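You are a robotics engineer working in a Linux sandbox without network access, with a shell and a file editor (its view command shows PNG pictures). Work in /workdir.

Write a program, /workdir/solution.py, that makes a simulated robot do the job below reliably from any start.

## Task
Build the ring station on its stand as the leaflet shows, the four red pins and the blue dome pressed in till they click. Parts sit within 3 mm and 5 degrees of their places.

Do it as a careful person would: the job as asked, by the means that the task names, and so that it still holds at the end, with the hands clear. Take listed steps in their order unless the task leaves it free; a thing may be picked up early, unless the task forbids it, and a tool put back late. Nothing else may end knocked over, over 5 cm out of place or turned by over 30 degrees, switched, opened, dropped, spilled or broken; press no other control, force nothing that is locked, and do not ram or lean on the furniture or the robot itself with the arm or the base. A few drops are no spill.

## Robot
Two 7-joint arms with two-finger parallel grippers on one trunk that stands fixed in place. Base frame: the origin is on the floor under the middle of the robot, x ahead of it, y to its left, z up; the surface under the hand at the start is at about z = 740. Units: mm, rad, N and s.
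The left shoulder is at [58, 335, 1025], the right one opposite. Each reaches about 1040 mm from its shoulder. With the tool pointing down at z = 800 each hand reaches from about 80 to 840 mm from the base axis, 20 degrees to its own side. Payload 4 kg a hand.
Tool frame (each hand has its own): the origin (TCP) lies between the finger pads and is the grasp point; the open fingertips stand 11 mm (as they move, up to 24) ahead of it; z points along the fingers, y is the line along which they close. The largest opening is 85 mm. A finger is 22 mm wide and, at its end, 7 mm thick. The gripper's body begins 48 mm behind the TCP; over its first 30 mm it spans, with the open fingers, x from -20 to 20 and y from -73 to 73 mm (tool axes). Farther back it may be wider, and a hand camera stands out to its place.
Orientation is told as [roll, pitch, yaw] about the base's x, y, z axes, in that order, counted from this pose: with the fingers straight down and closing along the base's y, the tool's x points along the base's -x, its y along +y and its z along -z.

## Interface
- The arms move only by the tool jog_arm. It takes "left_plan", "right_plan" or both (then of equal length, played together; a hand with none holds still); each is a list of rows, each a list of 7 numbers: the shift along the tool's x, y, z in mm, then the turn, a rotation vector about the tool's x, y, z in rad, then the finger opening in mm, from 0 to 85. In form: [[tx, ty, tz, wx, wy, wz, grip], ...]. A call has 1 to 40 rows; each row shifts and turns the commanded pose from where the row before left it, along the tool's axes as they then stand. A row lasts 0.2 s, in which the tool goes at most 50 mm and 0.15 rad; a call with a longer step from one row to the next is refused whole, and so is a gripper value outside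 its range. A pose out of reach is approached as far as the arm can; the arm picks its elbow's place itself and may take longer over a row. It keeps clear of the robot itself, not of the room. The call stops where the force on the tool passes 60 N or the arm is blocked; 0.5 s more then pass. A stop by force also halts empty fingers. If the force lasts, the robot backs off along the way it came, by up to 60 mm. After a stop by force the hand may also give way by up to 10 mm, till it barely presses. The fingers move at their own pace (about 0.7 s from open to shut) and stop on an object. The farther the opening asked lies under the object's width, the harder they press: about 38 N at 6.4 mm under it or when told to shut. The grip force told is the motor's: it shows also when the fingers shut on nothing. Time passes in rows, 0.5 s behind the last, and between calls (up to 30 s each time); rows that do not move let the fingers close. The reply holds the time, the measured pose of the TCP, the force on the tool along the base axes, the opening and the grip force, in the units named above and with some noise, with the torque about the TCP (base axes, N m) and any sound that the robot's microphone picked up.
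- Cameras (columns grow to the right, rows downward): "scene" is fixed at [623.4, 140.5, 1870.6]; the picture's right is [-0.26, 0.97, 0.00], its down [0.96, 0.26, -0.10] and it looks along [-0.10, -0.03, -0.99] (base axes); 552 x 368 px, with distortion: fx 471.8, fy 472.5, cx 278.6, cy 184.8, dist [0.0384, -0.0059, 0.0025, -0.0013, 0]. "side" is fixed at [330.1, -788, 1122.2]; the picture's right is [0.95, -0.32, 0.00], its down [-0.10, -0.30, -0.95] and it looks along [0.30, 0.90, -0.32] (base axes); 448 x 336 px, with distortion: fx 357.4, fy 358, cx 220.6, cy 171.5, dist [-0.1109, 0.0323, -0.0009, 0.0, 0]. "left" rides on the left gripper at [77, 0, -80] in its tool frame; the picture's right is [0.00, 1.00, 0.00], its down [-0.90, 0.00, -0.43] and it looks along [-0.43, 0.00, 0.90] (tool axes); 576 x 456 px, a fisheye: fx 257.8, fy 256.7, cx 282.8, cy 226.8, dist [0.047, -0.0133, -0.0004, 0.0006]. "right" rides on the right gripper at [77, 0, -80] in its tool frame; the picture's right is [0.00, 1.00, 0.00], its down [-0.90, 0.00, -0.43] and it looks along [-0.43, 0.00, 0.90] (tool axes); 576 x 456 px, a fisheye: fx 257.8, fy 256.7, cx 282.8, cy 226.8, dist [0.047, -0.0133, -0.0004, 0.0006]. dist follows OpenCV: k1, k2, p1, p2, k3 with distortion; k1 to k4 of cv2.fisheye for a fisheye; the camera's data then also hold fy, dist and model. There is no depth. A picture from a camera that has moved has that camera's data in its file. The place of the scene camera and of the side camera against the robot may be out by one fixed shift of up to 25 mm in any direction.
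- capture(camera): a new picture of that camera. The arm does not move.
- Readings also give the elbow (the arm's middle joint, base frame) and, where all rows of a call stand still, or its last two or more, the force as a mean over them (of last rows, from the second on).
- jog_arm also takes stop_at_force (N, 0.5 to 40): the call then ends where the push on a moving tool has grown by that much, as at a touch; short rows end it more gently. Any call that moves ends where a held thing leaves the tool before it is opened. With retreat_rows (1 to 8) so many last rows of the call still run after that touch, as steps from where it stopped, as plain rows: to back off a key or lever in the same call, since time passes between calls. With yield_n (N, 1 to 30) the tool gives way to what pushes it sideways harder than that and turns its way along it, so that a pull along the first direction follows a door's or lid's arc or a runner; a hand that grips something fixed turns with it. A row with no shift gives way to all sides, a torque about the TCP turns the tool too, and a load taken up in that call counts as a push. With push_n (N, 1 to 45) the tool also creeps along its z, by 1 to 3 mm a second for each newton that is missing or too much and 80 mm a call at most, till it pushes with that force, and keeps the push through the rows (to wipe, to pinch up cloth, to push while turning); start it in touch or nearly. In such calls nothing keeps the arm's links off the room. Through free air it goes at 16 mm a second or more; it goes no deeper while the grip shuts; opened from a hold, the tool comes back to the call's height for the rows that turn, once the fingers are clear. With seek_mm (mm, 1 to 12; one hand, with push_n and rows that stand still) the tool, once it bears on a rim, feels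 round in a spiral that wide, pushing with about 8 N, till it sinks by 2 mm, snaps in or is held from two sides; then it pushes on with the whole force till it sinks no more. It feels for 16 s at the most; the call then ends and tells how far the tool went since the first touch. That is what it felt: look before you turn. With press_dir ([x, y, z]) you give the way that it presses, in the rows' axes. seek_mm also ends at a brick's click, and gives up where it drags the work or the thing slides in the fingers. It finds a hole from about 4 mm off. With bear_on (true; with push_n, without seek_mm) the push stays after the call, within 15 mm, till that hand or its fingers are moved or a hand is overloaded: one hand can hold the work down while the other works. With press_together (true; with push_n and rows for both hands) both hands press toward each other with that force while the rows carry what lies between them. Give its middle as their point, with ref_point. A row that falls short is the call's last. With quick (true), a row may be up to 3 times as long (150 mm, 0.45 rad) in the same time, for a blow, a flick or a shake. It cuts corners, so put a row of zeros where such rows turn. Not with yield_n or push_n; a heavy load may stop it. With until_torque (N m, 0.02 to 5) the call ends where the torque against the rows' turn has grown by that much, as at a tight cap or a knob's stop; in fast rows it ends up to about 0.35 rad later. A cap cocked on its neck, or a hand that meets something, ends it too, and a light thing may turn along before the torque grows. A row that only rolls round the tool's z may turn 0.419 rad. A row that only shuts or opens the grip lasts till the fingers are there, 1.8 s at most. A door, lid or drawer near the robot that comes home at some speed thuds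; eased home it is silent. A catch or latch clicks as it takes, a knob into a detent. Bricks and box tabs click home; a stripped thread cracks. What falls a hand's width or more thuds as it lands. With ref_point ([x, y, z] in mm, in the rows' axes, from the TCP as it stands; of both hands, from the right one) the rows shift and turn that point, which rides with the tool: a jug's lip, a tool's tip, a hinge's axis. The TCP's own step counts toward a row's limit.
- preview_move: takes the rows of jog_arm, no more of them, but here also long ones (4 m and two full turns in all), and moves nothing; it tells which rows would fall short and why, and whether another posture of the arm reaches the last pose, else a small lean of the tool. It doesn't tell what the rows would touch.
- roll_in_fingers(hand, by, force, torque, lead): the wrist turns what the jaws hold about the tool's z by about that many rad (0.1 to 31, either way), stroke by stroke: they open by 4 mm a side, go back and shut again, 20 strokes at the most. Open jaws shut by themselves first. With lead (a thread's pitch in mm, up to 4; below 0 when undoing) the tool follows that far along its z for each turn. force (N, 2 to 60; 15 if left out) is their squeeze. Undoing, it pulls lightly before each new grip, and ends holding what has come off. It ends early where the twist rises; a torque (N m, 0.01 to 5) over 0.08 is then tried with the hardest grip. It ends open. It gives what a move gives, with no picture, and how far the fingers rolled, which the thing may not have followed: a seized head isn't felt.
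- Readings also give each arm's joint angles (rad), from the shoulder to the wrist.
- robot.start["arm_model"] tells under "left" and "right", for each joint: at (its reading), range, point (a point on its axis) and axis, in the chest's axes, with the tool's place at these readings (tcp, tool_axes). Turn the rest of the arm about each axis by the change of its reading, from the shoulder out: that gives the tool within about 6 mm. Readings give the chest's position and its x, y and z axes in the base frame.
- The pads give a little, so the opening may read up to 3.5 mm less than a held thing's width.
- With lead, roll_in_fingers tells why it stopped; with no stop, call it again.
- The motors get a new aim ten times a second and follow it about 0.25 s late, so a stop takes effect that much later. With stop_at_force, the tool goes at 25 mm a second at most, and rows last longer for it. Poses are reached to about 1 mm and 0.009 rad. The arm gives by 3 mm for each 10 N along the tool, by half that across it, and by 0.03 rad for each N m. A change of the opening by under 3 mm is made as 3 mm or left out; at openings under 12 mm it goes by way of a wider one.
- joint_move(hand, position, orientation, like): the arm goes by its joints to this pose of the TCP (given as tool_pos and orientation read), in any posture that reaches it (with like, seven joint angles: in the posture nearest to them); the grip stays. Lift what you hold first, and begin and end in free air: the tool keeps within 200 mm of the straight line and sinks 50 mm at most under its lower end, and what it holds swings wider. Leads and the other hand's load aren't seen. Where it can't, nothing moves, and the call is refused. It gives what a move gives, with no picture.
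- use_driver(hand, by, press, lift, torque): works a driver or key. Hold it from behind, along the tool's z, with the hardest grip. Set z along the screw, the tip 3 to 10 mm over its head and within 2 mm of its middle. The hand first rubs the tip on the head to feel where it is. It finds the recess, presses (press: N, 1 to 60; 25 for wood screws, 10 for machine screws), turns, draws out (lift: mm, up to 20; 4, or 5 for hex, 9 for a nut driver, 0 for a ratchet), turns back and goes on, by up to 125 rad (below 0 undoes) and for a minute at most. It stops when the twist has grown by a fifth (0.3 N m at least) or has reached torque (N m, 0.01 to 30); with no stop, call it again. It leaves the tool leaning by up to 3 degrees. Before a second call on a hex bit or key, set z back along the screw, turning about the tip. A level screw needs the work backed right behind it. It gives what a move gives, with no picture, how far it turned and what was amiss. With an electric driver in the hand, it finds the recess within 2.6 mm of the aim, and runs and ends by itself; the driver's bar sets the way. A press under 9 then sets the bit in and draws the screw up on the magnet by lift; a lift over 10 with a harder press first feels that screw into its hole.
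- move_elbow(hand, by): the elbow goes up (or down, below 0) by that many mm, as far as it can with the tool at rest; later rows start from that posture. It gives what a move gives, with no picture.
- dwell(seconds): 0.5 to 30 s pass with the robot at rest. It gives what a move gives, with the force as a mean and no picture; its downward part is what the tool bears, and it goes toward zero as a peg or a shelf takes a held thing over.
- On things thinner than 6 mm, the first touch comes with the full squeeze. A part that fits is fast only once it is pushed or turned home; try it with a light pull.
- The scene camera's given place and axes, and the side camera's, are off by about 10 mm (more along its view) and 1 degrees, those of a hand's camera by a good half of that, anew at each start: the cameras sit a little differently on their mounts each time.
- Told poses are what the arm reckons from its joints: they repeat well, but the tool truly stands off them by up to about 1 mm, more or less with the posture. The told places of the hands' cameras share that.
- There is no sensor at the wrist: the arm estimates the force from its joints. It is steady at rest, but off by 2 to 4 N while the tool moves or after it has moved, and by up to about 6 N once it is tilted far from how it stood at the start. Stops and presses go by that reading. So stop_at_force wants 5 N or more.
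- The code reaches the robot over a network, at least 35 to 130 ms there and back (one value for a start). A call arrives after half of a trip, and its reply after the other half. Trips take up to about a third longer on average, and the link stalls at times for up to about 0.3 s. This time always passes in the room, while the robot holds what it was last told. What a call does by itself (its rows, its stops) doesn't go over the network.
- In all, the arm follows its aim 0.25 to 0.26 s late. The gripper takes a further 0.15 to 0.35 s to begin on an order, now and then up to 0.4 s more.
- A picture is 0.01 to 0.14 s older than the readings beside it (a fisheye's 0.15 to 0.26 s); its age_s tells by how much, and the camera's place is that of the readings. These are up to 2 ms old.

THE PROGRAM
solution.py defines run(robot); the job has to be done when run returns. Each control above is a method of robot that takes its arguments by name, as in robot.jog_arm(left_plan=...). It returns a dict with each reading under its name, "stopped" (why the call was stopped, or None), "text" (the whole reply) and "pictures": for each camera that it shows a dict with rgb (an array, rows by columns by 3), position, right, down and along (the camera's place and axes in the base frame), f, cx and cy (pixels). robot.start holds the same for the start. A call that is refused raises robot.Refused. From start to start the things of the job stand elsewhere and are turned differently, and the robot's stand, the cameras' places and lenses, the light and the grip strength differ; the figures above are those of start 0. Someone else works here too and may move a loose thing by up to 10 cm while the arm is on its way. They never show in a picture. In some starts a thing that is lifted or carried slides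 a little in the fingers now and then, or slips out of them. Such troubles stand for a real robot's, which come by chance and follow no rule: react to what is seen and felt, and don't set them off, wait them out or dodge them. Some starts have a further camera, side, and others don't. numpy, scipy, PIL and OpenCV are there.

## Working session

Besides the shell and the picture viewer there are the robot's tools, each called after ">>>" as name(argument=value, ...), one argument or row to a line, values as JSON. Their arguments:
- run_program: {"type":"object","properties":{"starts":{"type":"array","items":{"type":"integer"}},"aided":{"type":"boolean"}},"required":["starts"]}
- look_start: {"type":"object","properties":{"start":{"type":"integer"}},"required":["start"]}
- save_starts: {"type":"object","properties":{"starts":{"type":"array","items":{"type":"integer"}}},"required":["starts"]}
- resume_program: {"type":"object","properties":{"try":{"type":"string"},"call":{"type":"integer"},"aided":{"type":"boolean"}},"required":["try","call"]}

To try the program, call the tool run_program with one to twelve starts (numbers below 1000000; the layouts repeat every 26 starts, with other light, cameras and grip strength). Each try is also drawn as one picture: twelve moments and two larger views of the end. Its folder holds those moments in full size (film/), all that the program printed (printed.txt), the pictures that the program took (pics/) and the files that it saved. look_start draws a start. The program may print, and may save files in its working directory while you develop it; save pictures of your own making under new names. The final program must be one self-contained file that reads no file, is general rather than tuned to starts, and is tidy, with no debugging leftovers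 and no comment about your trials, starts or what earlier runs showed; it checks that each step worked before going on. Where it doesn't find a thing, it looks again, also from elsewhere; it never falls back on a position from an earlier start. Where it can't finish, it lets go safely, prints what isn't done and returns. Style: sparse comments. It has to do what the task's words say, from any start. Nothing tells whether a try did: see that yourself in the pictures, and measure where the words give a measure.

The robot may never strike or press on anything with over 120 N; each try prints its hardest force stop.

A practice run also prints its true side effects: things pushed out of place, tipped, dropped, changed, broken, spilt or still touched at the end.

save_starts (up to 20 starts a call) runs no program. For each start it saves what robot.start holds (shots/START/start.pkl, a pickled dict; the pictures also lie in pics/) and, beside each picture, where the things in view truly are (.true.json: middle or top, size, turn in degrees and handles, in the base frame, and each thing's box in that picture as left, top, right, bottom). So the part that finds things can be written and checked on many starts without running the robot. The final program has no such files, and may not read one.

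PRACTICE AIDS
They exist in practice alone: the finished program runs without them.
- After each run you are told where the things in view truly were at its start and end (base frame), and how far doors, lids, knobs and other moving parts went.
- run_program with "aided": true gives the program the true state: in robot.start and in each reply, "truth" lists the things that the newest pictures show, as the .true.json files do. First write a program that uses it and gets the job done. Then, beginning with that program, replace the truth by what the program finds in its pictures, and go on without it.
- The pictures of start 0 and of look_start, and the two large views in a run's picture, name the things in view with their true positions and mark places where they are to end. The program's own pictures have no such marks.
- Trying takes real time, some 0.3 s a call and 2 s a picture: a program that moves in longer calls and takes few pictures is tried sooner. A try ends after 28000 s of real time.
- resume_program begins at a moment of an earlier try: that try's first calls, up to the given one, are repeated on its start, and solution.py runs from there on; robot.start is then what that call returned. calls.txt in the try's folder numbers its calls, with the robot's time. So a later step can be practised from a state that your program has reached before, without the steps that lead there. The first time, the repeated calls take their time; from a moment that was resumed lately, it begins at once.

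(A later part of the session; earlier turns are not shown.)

```bash
cd /workdir; cat src/f_kind.py src/g_cell.py
```

```text
# ---------------------------------------------------------------- kinds of parts

PLAIN, RED, BLUE = range(3)
FLAT, TIPPED = (4, 4, 0.8, 0.015, 0.015, 0.15), (4, 4, 3, 0.1, 0.1, 0.15)


class Grasp:
    """The hand's pose on a lying part: closing along `across`, leaning by `pitch`, its lowest corner by `point`.

    A makeshift grasp only serves to move the part to a better spot."""

    def __init__(self, shape, point, across, pitch, cost, bias=10, lying=np.eye(4), makeshift=False):
        axes = rot(pitch * across) @ np.column_stack([np.cross(Z, across), across, -Z])
        tip = pose(point + 11 * abs(np.sin(pitch)) * Z - bias * pitch * np.cos(pitch) * np.cross(across, Z), axes)
        x, y, z = carry(inv(tip) @ lying, shape.skin).T
        pinched = y[(abs(x) < 12) & (z < 1)]
        self.width, self.cost, self.makeshift = np.ptp(pinched), cost, makeshift
        self.pose = inv(lying) @ tip @ pose([0, pinched.min() + self.width / 2, -fingertip(min(self.width, 85))])


class Kind:
    """A sort of part: its looks, how it may be taken and where it goes."""

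    def __init__(self, name, shape, paint, order, places, entry, grasps, lying=np.eye(4), proud=0.0, clicks=False):
        self.name, self.shape, self.paint, self.places = name, shape, paint, places
        self.grasps = sorted((grasp for grasp in grasps if grasp.width < 60), key=lambda grasp: grasp.cost)
        self.turns = [spin(TURN * i / order * Z) for i in range(order)]
        self.entry, self.proud, self.clicks = entry, proud, clicks
        self.count, self.leeway = len(places), 2.5 if lying[2, 2] < 0.5 else 4.5
        self.lying = raised(lying, -carry(lying, shape.skin)[:, 2].min())
        self.reach = np.linalg.norm(shape.skin, axis=1).max()
        upright = self.lying[2, 2] > 0.9
        self.yaws = [0.0] if upright and order > 4 else np.arange(0, TURN / (order if upright else 1), TURN / 48)


def leanings(*pitches):
    """Each pitch to both sides, with the camera on either side."""
    return list(itertools.product(sorted({*pitches, *(-pitch for pitch in pitches)}), (1, -1)))


def beam_kind(name, pin_hole, first, height):
    shape = beam_shape(pin_hole)
    grasps = [Grasp(shape, polar(RING, angle, 2) - RING * X, flip * polar(1, angle), pitch,
                    3 * abs(angle) + 4 * pitch ** 2)
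              for angle in (0, -0.14, 0.14, -0.6, 0.6) for pitch, flip in leanings(0, 0.3, 0.55, 0.75)]
    places = [pose(polar(RING, angle, height), rot(angle * Z)) for angle in QUARTERS + first]
    kind = Kind(name, shape, PLAIN, 1, places, POST_TIP - height, grasps)
    kind.pin_hole = pin_hole
    return kind


def pin_kind():
    shape, lying = pin_shape(), spin(-TURN / 4 * Y)
    head = np.array([-PIN_HEAD / 2, 0, -5.2])
    grasps = [Grasp(shape, head, flip * Y, pitch, pitch ** 2, 14, lying)
              for pitch, flip in leanings(0, 0.35, 0.6, 0.78, 0.95)]
    holds = [(0, head + along * X, 1.5, (0, 0.35, 0.6)) for along in (21, 32)]
    for skew, cost in ((0, 1.5), (0.25, 2), (-0.25, 2), (0.7, 3), (-0.7, 3), (1.1, 2), (-1.1, 2)):
        holds += [(TURN / 4 + skew, head + polar(aside, skew + TURN / 4) + 12 * X * (abs(skew) < 0.5),
                   cost + abs(aside) / 7, pitches) for aside, pitches in ((0, (0, 0.3, 0.55)), (-6, (0,)), (6, (0,)))]
    grasps += [Grasp(shape, point, flip * polar(1, TURN / 4 + skew), pitch, cost + pitch ** 2, 14, lying, True)
               for skew, point, cost, pitches in holds for pitch, flip in leanings(*pitches)]
    sockets = [pose(at) for at in polar(RING, QUARTERS + SOCKET, SEAT + 2 * BRICK)]
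    return Kind("red pin", shape, RED, 24, sockets, PIN_SHAFT, grasps, lying, 14, True)


def cross_kind():
    shape = cross_shape()
    grasps = [Grasp(shape, np.array([along, 0, 2]), flip * Y, pitch, 4 * pitch ** 2 + along / 30 + (flip < 0))
              for along in (30, 50) for pitch, flip in leanings(0, 0.3, 0.5)]
    return Kind("spoke cross", shape, PLAIN, 4, [pose(SEAT * Z)], STUD_TIP - SEAT, grasps)


def round_kind(name, shape, paint, height, entry, held_at, clicks):
    grasps = [Grasp(shape, held_at * Z, Y, pitch, 4 * pitch ** 2)
              for pitch, flip in leanings(0, 0.25, 0.45, 0.65, 0.85) if flip > 0]
    return Kind(name, shape, paint, 16, [pose(height * Z)], entry, grasps, clicks=clicks)


def make_kinds():
    """In the order of the leaflet's steps."""
    return [beam_kind("grey beam", SOCKET - TURN / 8, TURN / 8, SEAT),
            beam_kind("white beam", SOCKET, 0, SEAT + BRICK),
            pin_kind(),
            cross_kind(),
            round_kind("drum", drum_shape(), PLAIN, SEAT + BRICK, STUD_TIP - SEAT - BRICK, 5, False),
            round_kind("blue dome", dome_shape(), BLUE, SEAT + BRICK + DRUM_HIGH, 8, 2, True)]


class Part:
    def __init__(self, kind, T, spread=TIPPED):
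        self.kind, self.pose, self.spread = kind, T, spread

    @property
    def middle(self):
        return carry(self.pose, self.kind.shape.skin.mean(0))

    @property
    def skin(self):
        return carry(self.pose, self.kind.shape.skin)


# ---------------------------------------------------------------- the work cell

CALIBRATION_POSES = [(-2.1, 0.1), (-0.8, 0.4), (0.5, -0.35), (1.8, 0), (1, 0.2), (0, -0.2), (-1.3, 0)]
SURVEY_POINTS = [(70, 210), (130, 410), (-70, 420), (-250, 330), (-230, 100)]


class Cell:
    """Both arms, the stand, and what is known to lie around."""

    def __init__(self, robot):
        self.robot = robot
        self.arms = [Arm(robot, "left"), Arm(robot, "right")]
        self.shape, self.bench, self.slid = stand_shape(), None, np.eye(4)
        self.scenery, self.board = scenery()
        self.placed = []

    @property
    def stand(self):
        """The stand is loose: `bench` is its first pose, `slid` how it has moved since."""
        return self.bench @ self.slid

    @property
    def fixed(self):
        return np.vstack([carry(self.stand, self.shape.skin), carry(self.bench, self.scenery)])

    def built(self, without=None):
        """Surface points of each part on the stand."""
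        return [carry(self.stand, part.skin) for part in self.placed if part is not without]

    def snap(self, arm):
        arm.pause()
        view = View(self.robot.capture(camera=arm.side)["pictures"][arm.side], arm.mount)
        view.tool = view.told @ inv(CAMERA)
        view.balance = arm.balance
        view.cover(carry(view.tool, box_points(finger_boxes(max(arm.opening, 0)), 1.5)))
        if self.bench is not None:
            view.cover(carry(self.bench, self.scenery))
        return view

    def find_stand(self, view):
        """The stand in one view, by its four red sockets."""
        red, green, blue = np.moveaxis(view.rgb, 2, 0)
        mask = (red > 2 * green + 5) & (red > 2 * blue) & (red > 50)
        _, _, stats, middles = cv2.connectedComponentsWithStats(np.uint8(mask))
        rays = view.rays(middles[1:][stats[1:, 4] > 12].reshape(-1, 2))
        rays = rays[rays[:, 2] < -0.3]
        eye, rays = view.pose[:3, 3], rays / -rays[:, 2:]
        guesses = []
        for a, b in itertools.permutations(rays, 2):
            height = RING * np.sqrt(2) / np.linalg.norm(b - a)
            middle = (a + b) / 2 + np.cross(Z, b - a) / 2
            yaw = wrap(heading(a - middle) - SOCKET, TURN / 4)
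            sockets = middle * height + polar(RING, QUARTERS + SOCKET + yaw)
            miss = np.linalg.norm(sockets[:, None] - rays * height, axis=2).min(1)
            if abs(eye[2] - height - 775) < 45 and (miss < 10).sum() >= 3:
                guesses.append((np.minimum(miss, 12).sum(), pose(eye + middle * height - 13 * Z, rot(yaw * Z))))
        guesses.sort(key=lambda guess: guess[0])
        fits = [Fit([view], self.shape, T, [6, 6, 8, 0.02, 0.02, 0.04], (12, 7, 4, 3)) for _, T in guesses[:5]]
        best = max(fits, key=lambda fit: fit.score, default=None)
        return best if best and best.score > 0.45 else None

    def locate_stand(self):
        views = [View(self.robot.start["pictures"][arm.side]) for arm in self.arms]
        fits = [fit for fit in map(self.find_stand, views) if fit]
        for arm, y in itertools.product(self.arms, (220, 120)):
            if not fits:
                T = hand_pose([560, y * arm.sign, 1000], np.pi)
                arm.swing(T, arm.chain.posture(T))
                fits = [fit for fit in [self.find_stand(self.snap(arm))] if fit]
        if not fits:
            raise Trouble("the stand is not to be seen")
        self.settle_on(max(fits, key=lambda fit: fit.score).pose)

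    def settle_on(self, stand):
        """Takes this as the stand's pose, with the table level under it."""
        self.bench = pose(stand[:3, 3], rot(heading(stand[:3, 0]) * Z))
        self.floor = Ground.bare(self.bench)
        roof = carry(self.bench, box_points(np.array([[-85, -85, 70, 85, 85, 70]]), 10))
        self.skyline = self.floor.plus([self.fixed, roof], 20)
        self.skyline.heights = np.maximum(self.skyline.heights, self.stand[2, 3] + BOARD + DRUM_HIGH)

    def aloft(self, body, T, room=12):
        """T, raised till these points of the hand and its load clear everything."""
        return raised(T, max(0, room - self.skyline.gap(carry(T, body))))

    def travel(self, arm, T, detour=True):
        """Up, across and down to T: in a straight line if the wrist turns little, else by the joints."""
        body = arm.body()
        ends = [self.aloft(body, arm.aim), self.aloft(body, T)]
        first, last = ends
        for _ in range(4):
            first, last = arm.chain.drawn_in(first), arm.chain.drawn_in(last)
            start, goal = arm.chain.solve(first, arm.q[2]), arm.chain.posture(last)
            if goal is None or start is None:
                break
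            start[6] = arm.q[6] + wrap(start[6] - arm.q[6])
            straight = np.abs(goal - arm.q)[[2, 4, 6]].max() < 0.6 and arm.q[5] > 0.2
            way = between(first, last, 25) if straight else \
                [arm.chain.forward(start + share * (goal - start))[0] for share in np.linspace(0, 1, 25)]
            lack = 8 - min(self.skyline.gap(carry(P, body)) for P in way + [last])
            if lack > 200:
                break
            if lack > 0:
                first, last = raised(first, lack + 6), raised(last, lack + 6)
                continue
            if straight:
                done = arm.through(ends[0], first, last, ends[1], T)
            else:
                done = arm.through(ends[0], first) and arm.swing(last, goal) and arm.through(ends[1], T)
            if done:
                return
            log('travel failed', arm.side, straight, arm.q, goal, arm.stopped)  # DEV
            if arm.stopped:
                raise Trouble(f"a move was stopped: {arm.stopped}")
            break
        if not detour:
            raise Trouble("found no way to a pose")
        log('detour', arm.side, T[:3, 3])  # DEV
        hub = hand_pose([430, self.stand[1, 3] / 2 + 230 * arm.sign, 960], np.pi)
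        arm.line(self.aloft(body, arm.aim, 40))
        arm.swing(hub, arm.chain.posture(hub))
        self.travel(arm, T, False)

    def make_way(self, arm):
        """Parks the other arm, and goes by the stand's pose as this one measured it."""
        self.park(self.arms[arm is self.arms[0]])
        if arm.stand is not None:
            self.settle_on(arm.stand)

    def park(self, arm):
        spot = np.array([320, 390 * arm.sign, 940])
        if np.linalg.norm(arm.aim[:3, 3] - spot) > 20:
            turn = np.clip(-arm.sign * arm.q[6], -2.4, 2.4)
            self.travel(arm, hand_pose(spot, heading(arm.chain.shoulder - spot) + turn))

    def vantage(self, arm, point, distance, turns=(0, 0.8, -0.8, 1.6, -1.6), sway=0.0):
        """The handiest pose from which the camera sees the point from about that far."""
        away = unit((point - arm.chain.shoulder) * [1, 1, 0])
        options = []
        for turn, lean, back in itertools.product(turns, (0, 0.2, 0.4), (0, 30, 60, 100, 160)):
            T = hand_pose((0, 0, 0), heading(-away) + turn, lean * np.cross(away, Z) + sway * away)
            T[:3, 3] = point - carry(T @ CAMERA, distance * Z) - back * away
            T = self.aloft(arm.body(), T)
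            slant = np.linalg.norm(unit(carry(T @ CAMERA, 0 * Z) - point)[:2])
            options.append((slant + back / 200 + 0.15 * np.linalg.norm(offset(arm.aim, T)[3:]), T))
        for _, T in sorted(options, key=lambda option: option[0]):
            if arm.chain.slack(T) > 15 and arm.chain.posture(T) is not None:
                return T
        raise Trouble("no place to look from")

    def look(self, arm, point, distance, **options):
        self.travel(arm, self.vantage(arm, np.array(point, float), distance, **options))
        return self.snap(arm)

    def calibrate(self, arm):
        """Finds how the camera truly sits on the hand, from several views of the stand."""
        seen = []
        for turn, sway in CALIBRATION_POSES:
            view = self.look(arm, self.stand[:3, 3] + 15 * Z, 205, turns=[turn * arm.sign], sway=sway * arm.sign)
            fit = self.find_stand(view)
            if fit:
                seen.append((view, inv(view.pose) @ fit.pose))
            if len(seen) < 4:
                continue

            def misses(x):
                mount, stand = nudged(np.eye(4), x[:6]), nudged(self.stand, x[6:])
                return np.ravel([offset(stand, view.told @ mount @ relative) / [0.3, 0.3, 0.3, 0.002, 0.002, 0.002]
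                                 for view, relative in seen])
            answer = least_squares(misses, np.zeros(12), loss="soft_l1", x_scale=[1, 1, 1, 0.01, 0.01, 0.01] * 2)
            if np.sort(np.abs(answer.fun).reshape(-1, 6).max(1))[3] < 2.5:
                arm.mount = nudged(np.eye(4), answer.x[:6])
                arm.stand = nudged(self.stand, answer.x[6:])
                self.settle_on(arm.stand)
                views, plate = [view for view, _ in seen], carry(arm.stand, polar(45, np.arange(40)))
                for view in views:
                    view.pose = view.told @ arm.mount
                arm.balance += np.median(np.vstack([view.tints(plate[view.sees(plate)]) for view in views]), 0)
                return views
        raise Trouble(f"the {arm.side} camera could not be calibrated")
```

```bash
cd /workdir; cat src/h_eyes.py src/i_plan.py
```

```text
# ---------------------------------------------------------------- finding parts

def tints_on(views, part):
    """The tints of the part's surface wherever the views show it."""
    skin, found = part.skin, [np.zeros((0, 3))]
    for view in views:
        own = view.depths(skin, 1)
        inner = cv2.erode(np.uint8(cv2.erode(own, np.ones((2, 2))) < 1e4), np.ones((2, 2)))
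        shown = skin[view.sees(skin, np.where(inner, np.minimum(view.depth, own - 7), 0))]
        found.append(view.tints(shown))
    return np.vstack(found)


def verdict(views, kind, fit):
    """How well a fit explains the views, by edges and by colour."""
    tints = tints_on(views, Part(kind, fit.pose))
    if len(tints) < 10 or fit.count < 20:
        return 0.0
    return fit.score * float(ramp(paints(tints)[:, kind.paint].mean(), 0.1, 0.45))


def best_views(views, point, most=3):
    def slant(view):
        ray = view.pose[:3, 3] - point
        return np.linalg.norm(ray) * (np.linalg.norm(ray) / ray[2]) ** 2 * (1 if view.sees(point) else 2)
    views = sorted((view for view in views if view.framed(view.project(point))), key=slant)
    return [view for view in views[:most] if slant(view) < 2.5 * slant(views[0])]


class Overview:
    """The paints on the table from above, put together from some views."""
    CELL = 2.5

    def __init__(self, views, cell):
        self.views, self.floor = views, cell.floor
        ticks = [np.arange(low, high, self.CELL) for low, high in zip(*(cell.stand[:2, 3] + TABLE_SPAN))]
        self.grid = np.dstack([*np.meshgrid(*ticks, indexing="ij"), np.zeros([len(t) for t in ticks])])
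        self.grid[..., 2] = cv2.GaussianBlur(np.minimum(cell.floor.under(self.grid), cell.stand[2, 3]), (0, 0), 3) + 11
        self.paints, total = np.zeros_like(self.grid), np.full(self.grid.shape[:2], 1e-12)
        for view in views:
            hidden = np.minimum(view.depth, view.depths(cell.fixed)) - 9
            ray = view.pose[:3, 3] - self.grid
            distance = np.linalg.norm(ray, axis=2)
            shown = ray[..., 2] > 0.5 * distance
            shown[shown] = view.sees(self.grid[shown], hidden)
            weight = (ray[shown, 2] / distance[shown]) ** 8 / distance[shown] ** 2
            self.paints[shown] += weight[:, None] * paints(view.tints(self.grid[shown]))
            total[shown] += weight
        self.paints = np.float32(self.paints / total[..., None])
        self.erase(carry(cell.stand, cell.shape.skin))

    def footprint(self, points, corner, size, widen=1):
        cells = np.round((points[:, :2] - corner) / self.CELL).astype(int)
        mask = np.zeros(size, np.uint8)
        mask[tuple(np.clip(cells, 0, np.array(size) - 1).T)] = 1
        return cv2.dilate(mask, np.ones((widen, widen), np.uint8)) > 0

    def erase(self, points):
        self.paints[self.footprint(points, self.grid[0, 0, :2], self.grid.shape[:2], 5)] = 0

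    def hints(self, kind, lying):
        """Poses at which the paint has the part's outline, the likeliest first."""
        half = int(kind.reach / self.CELL) + 5
        paint, poses, answers = self.paints[..., kind.paint], [], []
        for yaw in kind.yaws:
            poses.append(spin(yaw * Z) @ lying)
            inside, near, far = (self.footprint(carry(poses[-1], kind.shape.skin), -half * self.CELL,
                                                (2 * half + 1,) * 2, widen) for widen in (1, 3, 7))
            stencil = inside / inside.sum() - (far ^ near) / (far ^ near).sum()
            answers.append(cv2.filter2D(paint, -1, np.float32(stencil)))
        best, which = np.max(answers, 0), np.argmax(answers, 0)
        peaks = np.argwhere((best > 0.25) & (best == cv2.dilate(best, np.ones((7, 7), np.uint8))))
        for i, j in sorted(peaks, key=lambda peak: -best[tuple(peak)])[:24]:
            T = pose(self.grid[i, j]) @ poses[which[i, j]]
            covered = self.footprint(carry(T, kind.shape.skin), self.grid[0, 0, :2], self.grid.shape[:2])
            if self.paints[covered, kind.paint].mean() > 0.25:
                yield T

    def resting(self, kind, T):
        """The ways in which the part may rest there: flat, or tipped over the board's edge."""
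        skin = carry(T, kind.shape.skin)
        under = self.floor.under(skin)
        if np.ptp(under) < 1:
            return [(raised(T, -self.floor.gap(skin)), FLAT)]
        slope = np.linalg.lstsq(skin[:, :2] - skin[:, :2].mean(0), under - under.mean(), rcond=None)[0]
        axis = np.cross(unit([*slope, 0]), Z)
        tipped = [nudged(T, np.r_[0, 0, 0, angle * axis]) for angle in (0, 0.15, 0.35)]
        return [(raised(P, -self.floor.gap(carry(P, kind.shape.skin))), TIPPED) for P in tipped]

    def find(self, kind):
        """Yields parts of this outline, each with the views that show it."""
        for hint in self.hints(kind, kind.lying):
            views = best_views(self.views, hint[:3, 3])
            fit, spread = max(((Fit(views, kind.shape, T, spread, (8, 5, 3)), spread)
                               for T, spread in self.resting(kind, hint)), key=lambda pair: pair[0].score)
            if verdict(views, kind, fit) > 0.45:
                part = Part(kind, fit.pose, spread)
                self.erase(part.skin)
                yield part, views


def hole_depth(views, beam, angle):
    """How much darker the beam's top is at that angle than beside it."""
    points = carry(beam.pose, polar(RING, angle + np.array([0, -0.075, 0.075]), BRICK) - RING * X)
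    shades = [view.tints(points)[:, 2] for view in views if view.sees(points).all()]
    return np.median([min(shade[1:]) - shade[0] for shade in shades] or [0])


class Stock(Cell):
    """Keeps track of the loose parts."""

    def __init__(self, robot):
        super().__init__(robot)
        self.kinds = make_kinds()
        self.loose, self.gone = [], []

    def missing(self, kind):
        held = [arm.part for arm in self.arms if arm.part]
        return kind.count - sum(part.kind is kind for part in self.loose + self.placed + held)

    def take_stock(self, views):
        """Adds the parts in these views that are not known yet."""
        grey, white, pin, cross, drum, dome = self.kinds
        wanted = [kind for kind in (cross, grey, drum, dome, pin)
                  if self.missing(kind) or kind is grey and self.missing(white)]
        if not wanted:
            return
        overview = Overview(views, self)
        for part in self.loose:
            overview.erase(part.skin)
        for kind in wanted:
            for part, shown in overview.find(kind):
                if kind is grey:
                    blueness, _, light = np.median(tints_on(shown, part), 0)
                    holes = hole_depth(shown, part, white.pin_hole) - hole_depth(shown, part, grey.pin_hole)
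                    part.kind = white if holes + light - 3 * blueness > 0.7 else grey
                if self.missing(part.kind):
                    self.loose.append(part)
                    log('found', part.kind.name, part.middle)  # DEV

    def track(self, view):
        """Measures the loose parts near the camera anew; notices those that were moved."""
        for part in list(self.loose):
            distance = np.linalg.norm(part.middle - view.pose[:3, 3])
            if distance > 260 or view.sees(part.skin).mean() < 0.6:
                continue
            guess = raised(part.pose, -self.floor.gap(part.skin) * (part.spread is FLAT))
            fit = Fit([view], part.kind.shape, guess, part.spread, (8, 5, 3))
            if verdict([view], part.kind, fit) < 0.4:
                log('lost', part.kind.name, part.middle, fit.score, verdict([view], part.kind, fit))  # DEV
                self.loose.remove(part)
                self.gone.append(part.middle)
            elif distance < 210:
                part.pose = fit.pose
        self.take_stock([view])

    def sweep(self, arm, points):
        self.make_way(arm)
        return [self.look(arm, carry(self.stand, [x, y * arm.sign, -5]), 290, turns=[0]) for x, y in points]

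    def survey(self):
        """Finds the stand, calibrates both cameras on it and looks over the table."""
        self.locate_stand()
        views = []
        for arm in self.arms[::-1]:
            self.make_way(arm)
            views += self.calibrate(arm) + self.sweep(arm, SURVEY_POINTS)
        self.take_stock(views)

    def search(self, kind, again):
        """Looks for a missing part: where things were last seen, then all over the table."""
        while self.gone and self.missing(kind):
            point = self.gone.pop()
            arm = min(self.arms, key=lambda arm: np.linalg.norm(point - arm.chain.shoulder))
            self.make_way(arm)
            self.take_stock([self.look(arm, point, 260, turns=[turn]) for turn in (0.7, -0.7)])
        for arm in self.arms:
            if self.missing(kind):
                self.take_stock(self.sweep(arm, SURVEY_POINTS + polar(45, 2.1 * again)[:2]))


# ---------------------------------------------------------------- planning

Reach = collections.namedtuple("Reach", "cost arm grasp site turn tool opening")
Site = collections.namedtuple("Site", "pose grounds part")
STANDOFF = 55.0
# Extra opening, room round obstacles, and the cost of making do with these.
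FITS = ((12, 5, 0.0), (8, 2, 1.0), (5, 1, 3.0))


def first(pair):
    return pair[0]


class Planner(Stock):
    """Chooses hand and grasp, and a spot to set a part down where no grasp serves both ends."""

    def grounds(self, without=None):
        things = [self.fixed, carry(self.bench, self.board), *self.built()]
        things += [part.skin for part in self.loose if part is not without]
        return [self.floor.plus(things, margin) for _, margin, _ in FITS]

    def reach_at(self, arm, kind, grasp, site, turn):
        """How well the hand can hold a part at that site; None if it can't."""
        T, best = site.pose @ turn @ grasp.pose, None
        for (play, _, cost), ground in zip(FITS, site.grounds):
            hand = np.vstack([body_points(grasp.width + play), body_points(grasp.width)[::5]])
            lift = max(0.0, 1.2 - ground.gap(carry(T, hand)))
            cost += 0.8 * lift
            if lift > (kind.leeway if site.part else 0.6) or best and best.cost < cost:
                continue
            tool = raised(T, lift)
            if not site.part or all(ground.gap(carry(tool, hand - back * Z)) > 1 for back in (6, 14, 25, 40, STANDOFF)):
                best = Reach(cost, arm, grasp, site, turn, tool, grasp.width + play)
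            if best and best.cost < 1:
                break
        if not best:
            return None
        above = self.aloft(body_points(best.opening, kind, inv(grasp.pose)), best.tool)
        q = arm.chain.posture(best.tool)
        others = [above] + ([best.tool @ pose(-STANDOFF * Z)] if site.part else [])
        if q is None or any(arm.chain.posture(P) is None for P in others):
            return None
        strain = max(0, 25 - arm.chain.slack(above)) / 15 + 0.1 * abs(q[6]) + 2 * max(0, 0.55 - q[5])
        return best._replace(cost=best.cost + strain + 6 * T[2, 1] ** 2)

    def reach(self, arm, kind, grasp, sites):
        """A good way to hold a part so at one of the sites; None if there is none."""
        options, best = [], None
        for site, turn in itertools.product(sites, kind.turns):
            T = site.pose @ turn @ grasp.pose
            if T[2, 2] < -0.52 and abs(T[2, 1]) < 0.55 and arm.chain.slack(T) > 6:
                away = unit((T[:3, 3] - arm.chain.shoulder) * [1, 1, 0])
                options.append((6 * T[2, 1] ** 2 + 0.15 * (1 - T[:3, 0] @ away), site, turn))
        for least, site, turn in sorted(options, key=first):
            if best and best.cost < least + 0.3:
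                break
            found = self.reach_at(arm, kind, grasp, site, turn)
            if found and (not best or found.cost < best.cost):
                best = found
        return best

    def vacant(self, kind):
        """The places of this kind that are still empty, as the part stands there when it is let go."""
        grounds = self.grounds()
        taken = [part.pose[:3, 3] for part in self.placed if part.kind is kind]
        return [Site(raised(self.stand @ place, kind.proud), grounds, None) for place in kind.places
                if not any(np.allclose(place[:3, 3], at, atol=1) for at in taken)]

    def spare_sites(self, kind, without=None):
        """Flat, free spots within easy reach, each with the part turned in all ways."""
        grounds, spots = self.grounds(without), []
        disc = np.vstack([polar(r, np.arange(40) * TURN / 40) for r in np.arange(0, kind.reach + 28, 7)])
        for x, y in itertools.product(range(340, 620, 30), range(-330, 331, 30)):
            under = grounds[0].under(disc + [x, y, 0])
            if np.ptp(under) < 0.5 and (disc[:, 0] + x).min() > self.stand[0, 3] + TABLE_SPAN[0, 0] + 30:
                spots.append(np.array([x, y, under[0]]))
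        chosen = []
        for spot in sorted(spots, key=lambda spot: np.linalg.norm((spot[:2] - [460, 0]) * [2, 1])):
            if all(np.linalg.norm(spot - other) > 110 for other in chosen):
                chosen.append(spot)
        return [[Site(pose(spot, rot(yaw * Z)) @ kind.lying, grounds, None) for yaw in kind.yaws[::4]]
                for spot in chosen[:4]]

    def handover(self, kind, taken, ends, spots):
        """Where to set down a part, held as in `taken`, so that it can go on to one of the ends."""
        for sites in spots:
            downs = list(filter(None, (self.reach(taken.arm, kind, taken.grasp, [site]) for site in sites)))
            for end in ends:
                ups = [(self.reach(end.arm, kind, end.grasp, [down.site._replace(part=True)]), down) for down in downs]
                costs = [(up.cost + down.cost + end.cost + end.grasp.cost, down) for up, down in ups if up]
                if costs:
                    return min(costs, key=first)
        return None

    def reaches(self, kind, sites, grasps):
        """The best few ways to hold a part at one of the sites."""
        found = []
        for grasp, arm in itertools.product(grasps, self.arms):
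            if len(found) < 6 or grasp.cost < found[-1].cost + found[-1].grasp.cost:
                found += filter(None, [self.reach(arm, kind, grasp, sites)])
                found = sorted(found, key=lambda reach: reach.cost + reach.grasp.cost)[:6]
        return found

    def plan(self, kind):
        """A pick, and where that part is to go: its place, or a spot to take it anew."""
        sites = [Site(part.pose, self.grounds(part), part) for part in self.loose if part.kind is kind]
        vacant, plans = self.vacant(kind), []
        exact = [grasp for grasp in kind.grasps if not grasp.makeshift]
        for grasp, arm in itertools.product(exact, self.arms):
            if plans and min(plans, key=first)[0] < grasp.cost + 0.3:
                break
            pick = self.reach(arm, kind, grasp, sites)
            end = pick and self.reach(arm, kind, grasp, vacant)
            if end:
                plans.append((grasp.cost + pick.cost + end.cost, pick, end))
        if not plans or min(plans, key=first)[0] > 6:
            ends = self.reaches(kind, vacant, exact)
            for pick in self.reaches(kind, sites, kind.grasps):
                way = self.handover(kind, pick, ends, self.spare_sites(kind, pick.site.part))
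                if way:
                    plans.append((3 + pick.cost + pick.grasp.cost + way[0], pick, way[1]))
                    break
        if not plans:
            raise Trouble(f"found no way to take the {kind.name}")
        cost, pick, end = min(plans, key=first)
        log('plan', kind.name, pick.arm.side, 'cost', cost, 'g', kind.grasps.index(pick.grasp), 'from', pick.tool[:3, 3], pick.tool[:3, 2], pick.opening, 'to', end.tool[:3, 3], end.tool[:3, 2])  # DEV
        return pick, end
```

```bash
cd /workdir; cat src/j_work.py; cat lg.sh ks.py sub.py; ls runs
```

```text
# ---------------------------------------------------------------- handling

# How far a held part may be from where it was gripped, along and about the tool's axes.
GRIPPED, SLID = (1.5, 0.5, 1.0, 0.006, 0.03, 0.015), (6, 0.5, 5, 0.008, 0.25, 0.08)
PRESS = 32


def in_hand(view, kind, gripped):
    """Fit of a held part, and whether it has slid in the fingers."""
    axes, guess = view.tool[:3, :3], view.tool @ gripped
    pads = view.tool @ pose(16 * Z)
    moves = np.block([[axes, np.cross(axes.T, guess[:3, 3] - pads[:3, 3]).T], [np.zeros((3, 3)), axes]])
    tight, wide = (np.linalg.inv(moves @ np.diag(np.square(spread)) @ moves.T) for spread in (GRIPPED, SLID))
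    fit = Fit([view], kind.shape, guess, tight, (6, 4, 3))
    starts = [pads @ pose([x, 0, z], rot(pitch * Y)) @ inv(pads) @ guess
              for x, z, pitch in itertools.product((0, -5, 5), (0, 5), (0, -0.2, 0.2))]
    slid = max((Fit([view], kind.shape, guess, wide, (8, 5, 3), start) for start in starts), key=lambda fit: fit.score)
    log(' hand', fit.score, fit.count, offset(gripped, inv(view.tool) @ fit.pose) * [1, 1, 1, 100, 100, 100], 'slid', slid.score, offset(gripped, inv(view.tool) @ slid.pose) * [1, 1, 1, 100, 100, 100], v=2)  # DEV
    places = [view.project(carry(T, kind.shape.skin)) for T in (fit.pose, slid.pose)]
    apart = np.percentile(np.linalg.norm(places[0] - places[1], axis=1), 90)
    log('  apart', apart)  # DEV
    return (slid, True) if slid.score > fit.score + 0.07 and apart > 2 else (fit, False)


class Builder(Planner):
    def feel(self, arm, T, force=8, step=1.5):
        """Goes slowly to T, but not against that force; returns by how much it fell short."""
        arm.line(T, step, stop_at_force=force)
        log(' feel', force, offset(arm.at, T)[:3], arm.force, bool(arm.stopped), 'click' in arm.text, v=2)  # DEV
        return np.linalg.norm(offset(arm.aim, T)[:3])

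    def take(self, pick):
        arm, part, kind = pick.arm, pick.site.part, pick.site.part.kind
        self.make_way(arm)
        arm.fingers(pick.opening)
        self.travel(arm, pick.tool @ pose(-STANDOFF * Z))
        before = part.pose  # DEV
        view = self.snap(arm)
        self.track(view)
        keep('pick', view, [(kind.shape, part.pose)])  # DEV
        pick = self.reach_at(arm, kind, pick.grasp, Site(part.pose, self.grounds(part), part), pick.turn)
        if part not in self.loose or not pick:
            raise Trouble(f"the {kind.name} does not lie as expected")
        arm.fingers(pick.opening)
        if not arm.line(pick.tool @ pose(-22 * Z)) or self.feel(arm, pick.tool, step=2) > 2:
            arm.line(pick.tool @ pose(-STANDOFF * Z))
            raise Trouble(f"the fingers met something at the {kind.name}")
        arm.fingers(0)
        log(' took', offset(before, part.pose)[:3], 'opening', arm.opening, arm.squeeze, arm.force, v=2)  # DEV
        grasp = pick.grasp
        if not (1 if grasp.makeshift else grasp.width - 4) < arm.opening < grasp.width + 2.5:
            self.let_go(arm, pick.opening)
            raise Trouble(f"the fingers did not get hold of the {kind.name}")
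        self.loose.remove(part)
        astray = (inv(arm.at) @ part.pose @ pick.turn @ grasp.pose)[:3, 3]
        arm.part, arm.grasp = part, grasp
        arm.held = arm.gripped = pose(astray * [1, 0, 1]) @ inv(grasp.pose)

    def let_go(self, arm, opening):
        arm.fingers(opening)
        arm.part = None
        arm.line(arm.chain.drawn_in(raised(arm.aim, 40)))

    def sight(self, arm):
        """Takes a picture and measures from it how the part sits in the hand."""
        view, kind = self.snap(arm), arm.part.kind
        fit, slid = in_hand(view, kind, arm.gripped)
        keep('hand', view, [(kind.shape, fit.pose)])  # DEV
        if arm.opening < 1 or fit.score < 0.3 or slid and kind.paint == RED:
            raise Trouble(f"the {kind.name} is not in the hand as expected")
        arm.held = inv(view.tool) @ fit.pose
        if slid:
            arm.gripped = arm.held
        view.cover(carry(fit.pose, kind.shape.skin))
        return view

    def stand_in(self, view):
        """The stand's pose as this view shows it."""
        for skin in self.built():
            view.cover(skin)
        fits = []
        for shift in [0 * X, *polar(4, np.arange(6) * TURN / 6)]:
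            if not fits or fits[0].score < 0.55:
                fits.append(Fit([view], self.shape, self.stand, (3, 3, 0.7, 0.003, 0.003, 0.02), (6, 4, 3),
                                pose(shift) @ self.stand))
        fit = max(fits, key=lambda fit: fit.score)
        moved = offset(self.stand, fit.pose)
        log(' stand', fit.score, fit.count, moved * [1, 1, 1, 100, 100, 100], v=2)  # DEV
        keep(None, view, [(self.shape, fit.pose)])  # DEV
        if fit.score < 0.35:
            return self.stand
        self.slid = inv(self.bench) @ nudged(self.stand, moved * [1, 1, 0, 0, 0, 1])
        return fit.pose

    def line_up(self, arm, place, height):
        """Brings the held part over its place by sight; returns the aim at which it would be home."""
        for step in range(4):
            view = self.sight(arm)
            home = self.stand_in(view) @ place @ inv(arm.held)
            miss = offset(view.tool @ arm.held, home @ arm.held)
            home = nudged(arm.aim, offset(view.tool, home))
            log(' miss', miss * [1, 1, 1, 100, 100, 100], v=2)  # DEV
            near = step and np.linalg.norm(miss[:2]) < 0.8 and np.linalg.norm(miss[3:]) < 0.02
            if not arm.through(*(raised(home, height + above) for above in ((2.5,) if near else (10, 7, 4.5)))):
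                raise Trouble(f"could not bring the {arm.part.kind.name} over its place")
            if near:
                break
        return home

    def wiggle(self, arm, radius):
        """Presses down lightly while the hand goes round in a small spiral."""
        share = np.linspace(0, 1, 22)
        steps = np.diff(polar(radius * np.minimum(1.4 * share, 6 - 6 * share).clip(0, 1), 2.5 * TURN * share), axis=0)
        axes = arm.aim[:3, :3]
        arm.jog([[*(step @ axes), 0, 0, 0, arm.grip] for step in steps], push_n=10, press_dir=(-Z @ axes).tolist())
        log(' wiggle', offset(arm.aim, arm.at)[:3], arm.force, arm.stopped)  # DEV
        arm.aim = raised(arm.aim, arm.at[2, 3] - arm.aim[2, 3])

    def install(self, end):
        arm, part, kind = end.arm, end.arm.part, end.arm.part.kind
        place = min(kind.places, key=lambda place: np.linalg.norm(offset(self.stand @ place, end.site.pose)[:2]))
        place = place @ end.turn
        self.travel(arm, raised(self.stand @ place @ inv(arm.held), kind.entry + 14))
        for attempt in range(3):
            home = self.line_up(arm, place, kind.entry)
            goal = raised(home, kind.proud - 1)
            if self.feel(arm, goal, 12) > 3.5:
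                self.wiggle(arm, 0.8 + 0.6 * attempt)
            if arm.aim[2, 3] < goal[2, 3] + 3.5:
                break
            arm.line(raised(home, kind.entry + 10), 5)
        else:
            raise Trouble(f"the {kind.name} did not go onto its place")
        self.let_go(arm, end.opening)
        part.pose = place
        self.placed.append(part)
        self.inspect(arm, part)
        if kind.clicks:
            self.press(arm, part)
            self.inspect(arm, part)

    def inspect(self, arm, part):
        view = self.snap(arm)
        keep('placed', view, [])  # DEV
        bare = view.depth
        seat = self.stand_in(view) @ part.pose
        view.depth = bare
        for skin in self.built(part):
            view.cover(skin)
        fit = Fit([view], part.kind.shape, seat, (0.5, 0.5, 5, 0.03, 0.03, 0.02), (10, 6, 3))
        keep(None, view, [(part.kind.shape, fit.pose)])  # DEV
        log(' placed', fit.score, verdict([view], part.kind, fit), offset(seat, fit.pose) * [1, 1, 1, 100, 100, 100], v=1)  # DEV

    def press(self, arm, part):
        """Presses on the part's top with the shut fingertips."""
        top = carry(self.stand, [*part.pose[:2, 3], part.skin[:, 2].max()])
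        away = unit((top - arm.chain.shoulder) * [1, 1, 0])
        for lean in (0, 0.15, 0.3, 0.45):
            T = hand_pose(top, heading(-away), lean * np.cross(away, Z)) @ pose([10 * (lean > 0), 0, -fingertip(0)])
            if arm.chain.posture(raised(T, 30)) is not None and arm.chain.slack(T) > 20:
                break
        arm.fingers(0)
        self.travel(arm, raised(T, part.kind.proud + 8))
        for i in range(14):  # DEV
            arm.line(raised(arm.aim, -3), 1.5, rest=2)  # DEV
            log('   step', offset(T, arm.aim)[2], offset(T, arm.at)[:3], arm.force, [l for l in arm.text.splitlines() if not l.startswith(('left_', 'right_', 't:', 'chest'))])  # DEV
            if arm.force[2] > 38: break  # DEV
        log(' press', lean, offset(T, arm.at)[:3], arm.force, [l for l in arm.text.splitlines() if 'click' in l], v=1)  # DEV
        arm.line(raised(T, 30))

    def set_down(self, end, unsure):
        """Lays the held part on a spare spot; `unsure` if its place in the hand is not known."""
        arm, part = end.arm, end.arm.part
        lying = end.site.pose @ end.turn
        self.travel(arm, raised(lying @ inv(arm.held), 25))
        if not unsure:
            self.sight(arm)
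            arm.line(raised(lying @ inv(arm.held), 10))
        self.feel(arm, raised(lying @ inv(arm.held), -0.5))
        self.let_go(arm, end.opening + 4)
        if unsure:
            self.gone.append(lying[:3, 3])
        else:
            part.pose, part.spread = lying, FLAT
            self.loose.append(part)
        view = self.snap(arm)
        self.track(view)
        keep('down', view, [(part.kind.shape, self.loose[-1].pose)])  # DEV

    def recover(self):
        """After a mishap: lifts the hands clear and frees them."""
        for arm in self.arms:
            arm.pause()
            if arm.part and arm.opening < 1:
                arm.part = None
                self.gone.append(arm.at[:3, 3] * [1, 1, 0] + self.bench[2, 3] * Z)
            arm.line(arm.chain.drawn_in(self.aloft(arm.body(), arm.aim)), 15)
            if arm.part:
                end = self.reach(arm, arm.part.kind, arm.grasp, sum(self.spare_sites(arm.part.kind), []))
                if not end:
                    raise Trouble(f"found no spot to lay the {arm.part.kind.name} down")
                self.set_down(end, True)

    def add(self, kind, again):
        """One move toward having all parts of this kind in place."""
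        if not any(part.kind is kind for part in self.loose):
            self.search(kind, again)
        pick, end = self.plan(kind)
        self.take(pick)
        if end.site.pose[2, 3] > self.bench[2, 3] + 10:
            self.install(end)
        else:
            self.set_down(end, pick.grasp.makeshift)

    def build(self):
        if self.bench is None:  # DEV
         self.survey()
        for kind in self.kinds:
            mishaps, shaken = 0, False
            while self.vacant(kind):
                try:
                    if shaken:
                        self.recover()
                    shaken = False
                    checkpoint(self)  # DEV
                    self.add(kind, mishaps)
                except Trouble as why:
                    log('TROUBLE', why)  # DEV
                    mishaps, shaken = mishaps + 1, True
                    if mishaps > 4:
                        raise
        for arm in self.arms:
            self.park(arm)


def run(robot):
    try:
        if robot.start.get('t', 0) > 1: return resumed(robot).build()  # DEV
        Builder(robot).build()
    except Trouble as why:
        print("not done:", why)
# usage: lg.sh run from to [regex to drop]
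awk -v a=$2 -v b=$3 '$1+0>=a && $1+0<=b' runs/$1/log.txt | grep -v -E "${4:-^zzz}" | sed -E 's/([0-9]\.[0-9])[0-9]([],])/\1\2/g; s/, / /g' | cut -c1-170
import os,sys,glob,cv2
from devlib import tile
run=sys.argv[1];ims=[]
for k in sys.argv[2:]:
    f=glob.glob(f'runs/{run}/k{int(k):03d}_*')[0];im=cv2.imread(f)
    c=int(os.environ.get("C",350));cy=int(os.environ.get("CY",500));im=cv2.resize(im[cy-c:cy+c,576-c:576+c],(700,700),interpolation=cv2.INTER_CUBIC) if len(sys.argv)>3 else im
    if len(sys.argv)>6: im=cv2.resize(im,None,fx=.7,fy=.7,interpolation=cv2.INTER_AREA)
    cv2.putText(im,f.split('/')[-1][:-4],(5,20),0,.6,(0,255,255),2);ims.append(im)
tile(ims,min(len(ims),2 if len(ims)<5 else 3),'v/a.png')
def sub(f,a,b,n=1):
    f='/workdir/src/'+f+'.py';s=open(f).read();assert s.count(a)==n,(f,a,s.count(a));open(f,'w').write(s.replace(a,b))
def show(f): print(open('/workdir/src/'+f+'.py').read())
003_start0
004_start0
005_start0
006_start3
007_start3
008_start1
009_start1
009_start24
009_start5
009_start7
010_start7
011_start0
012_start13
012_start18
012_start2
012_start21
012_start23
012_start4
012_start8
013_start1
013_start6
014_start1
014_start13
014_start6
015_start17
015_start25
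015_start3
015_start9
```

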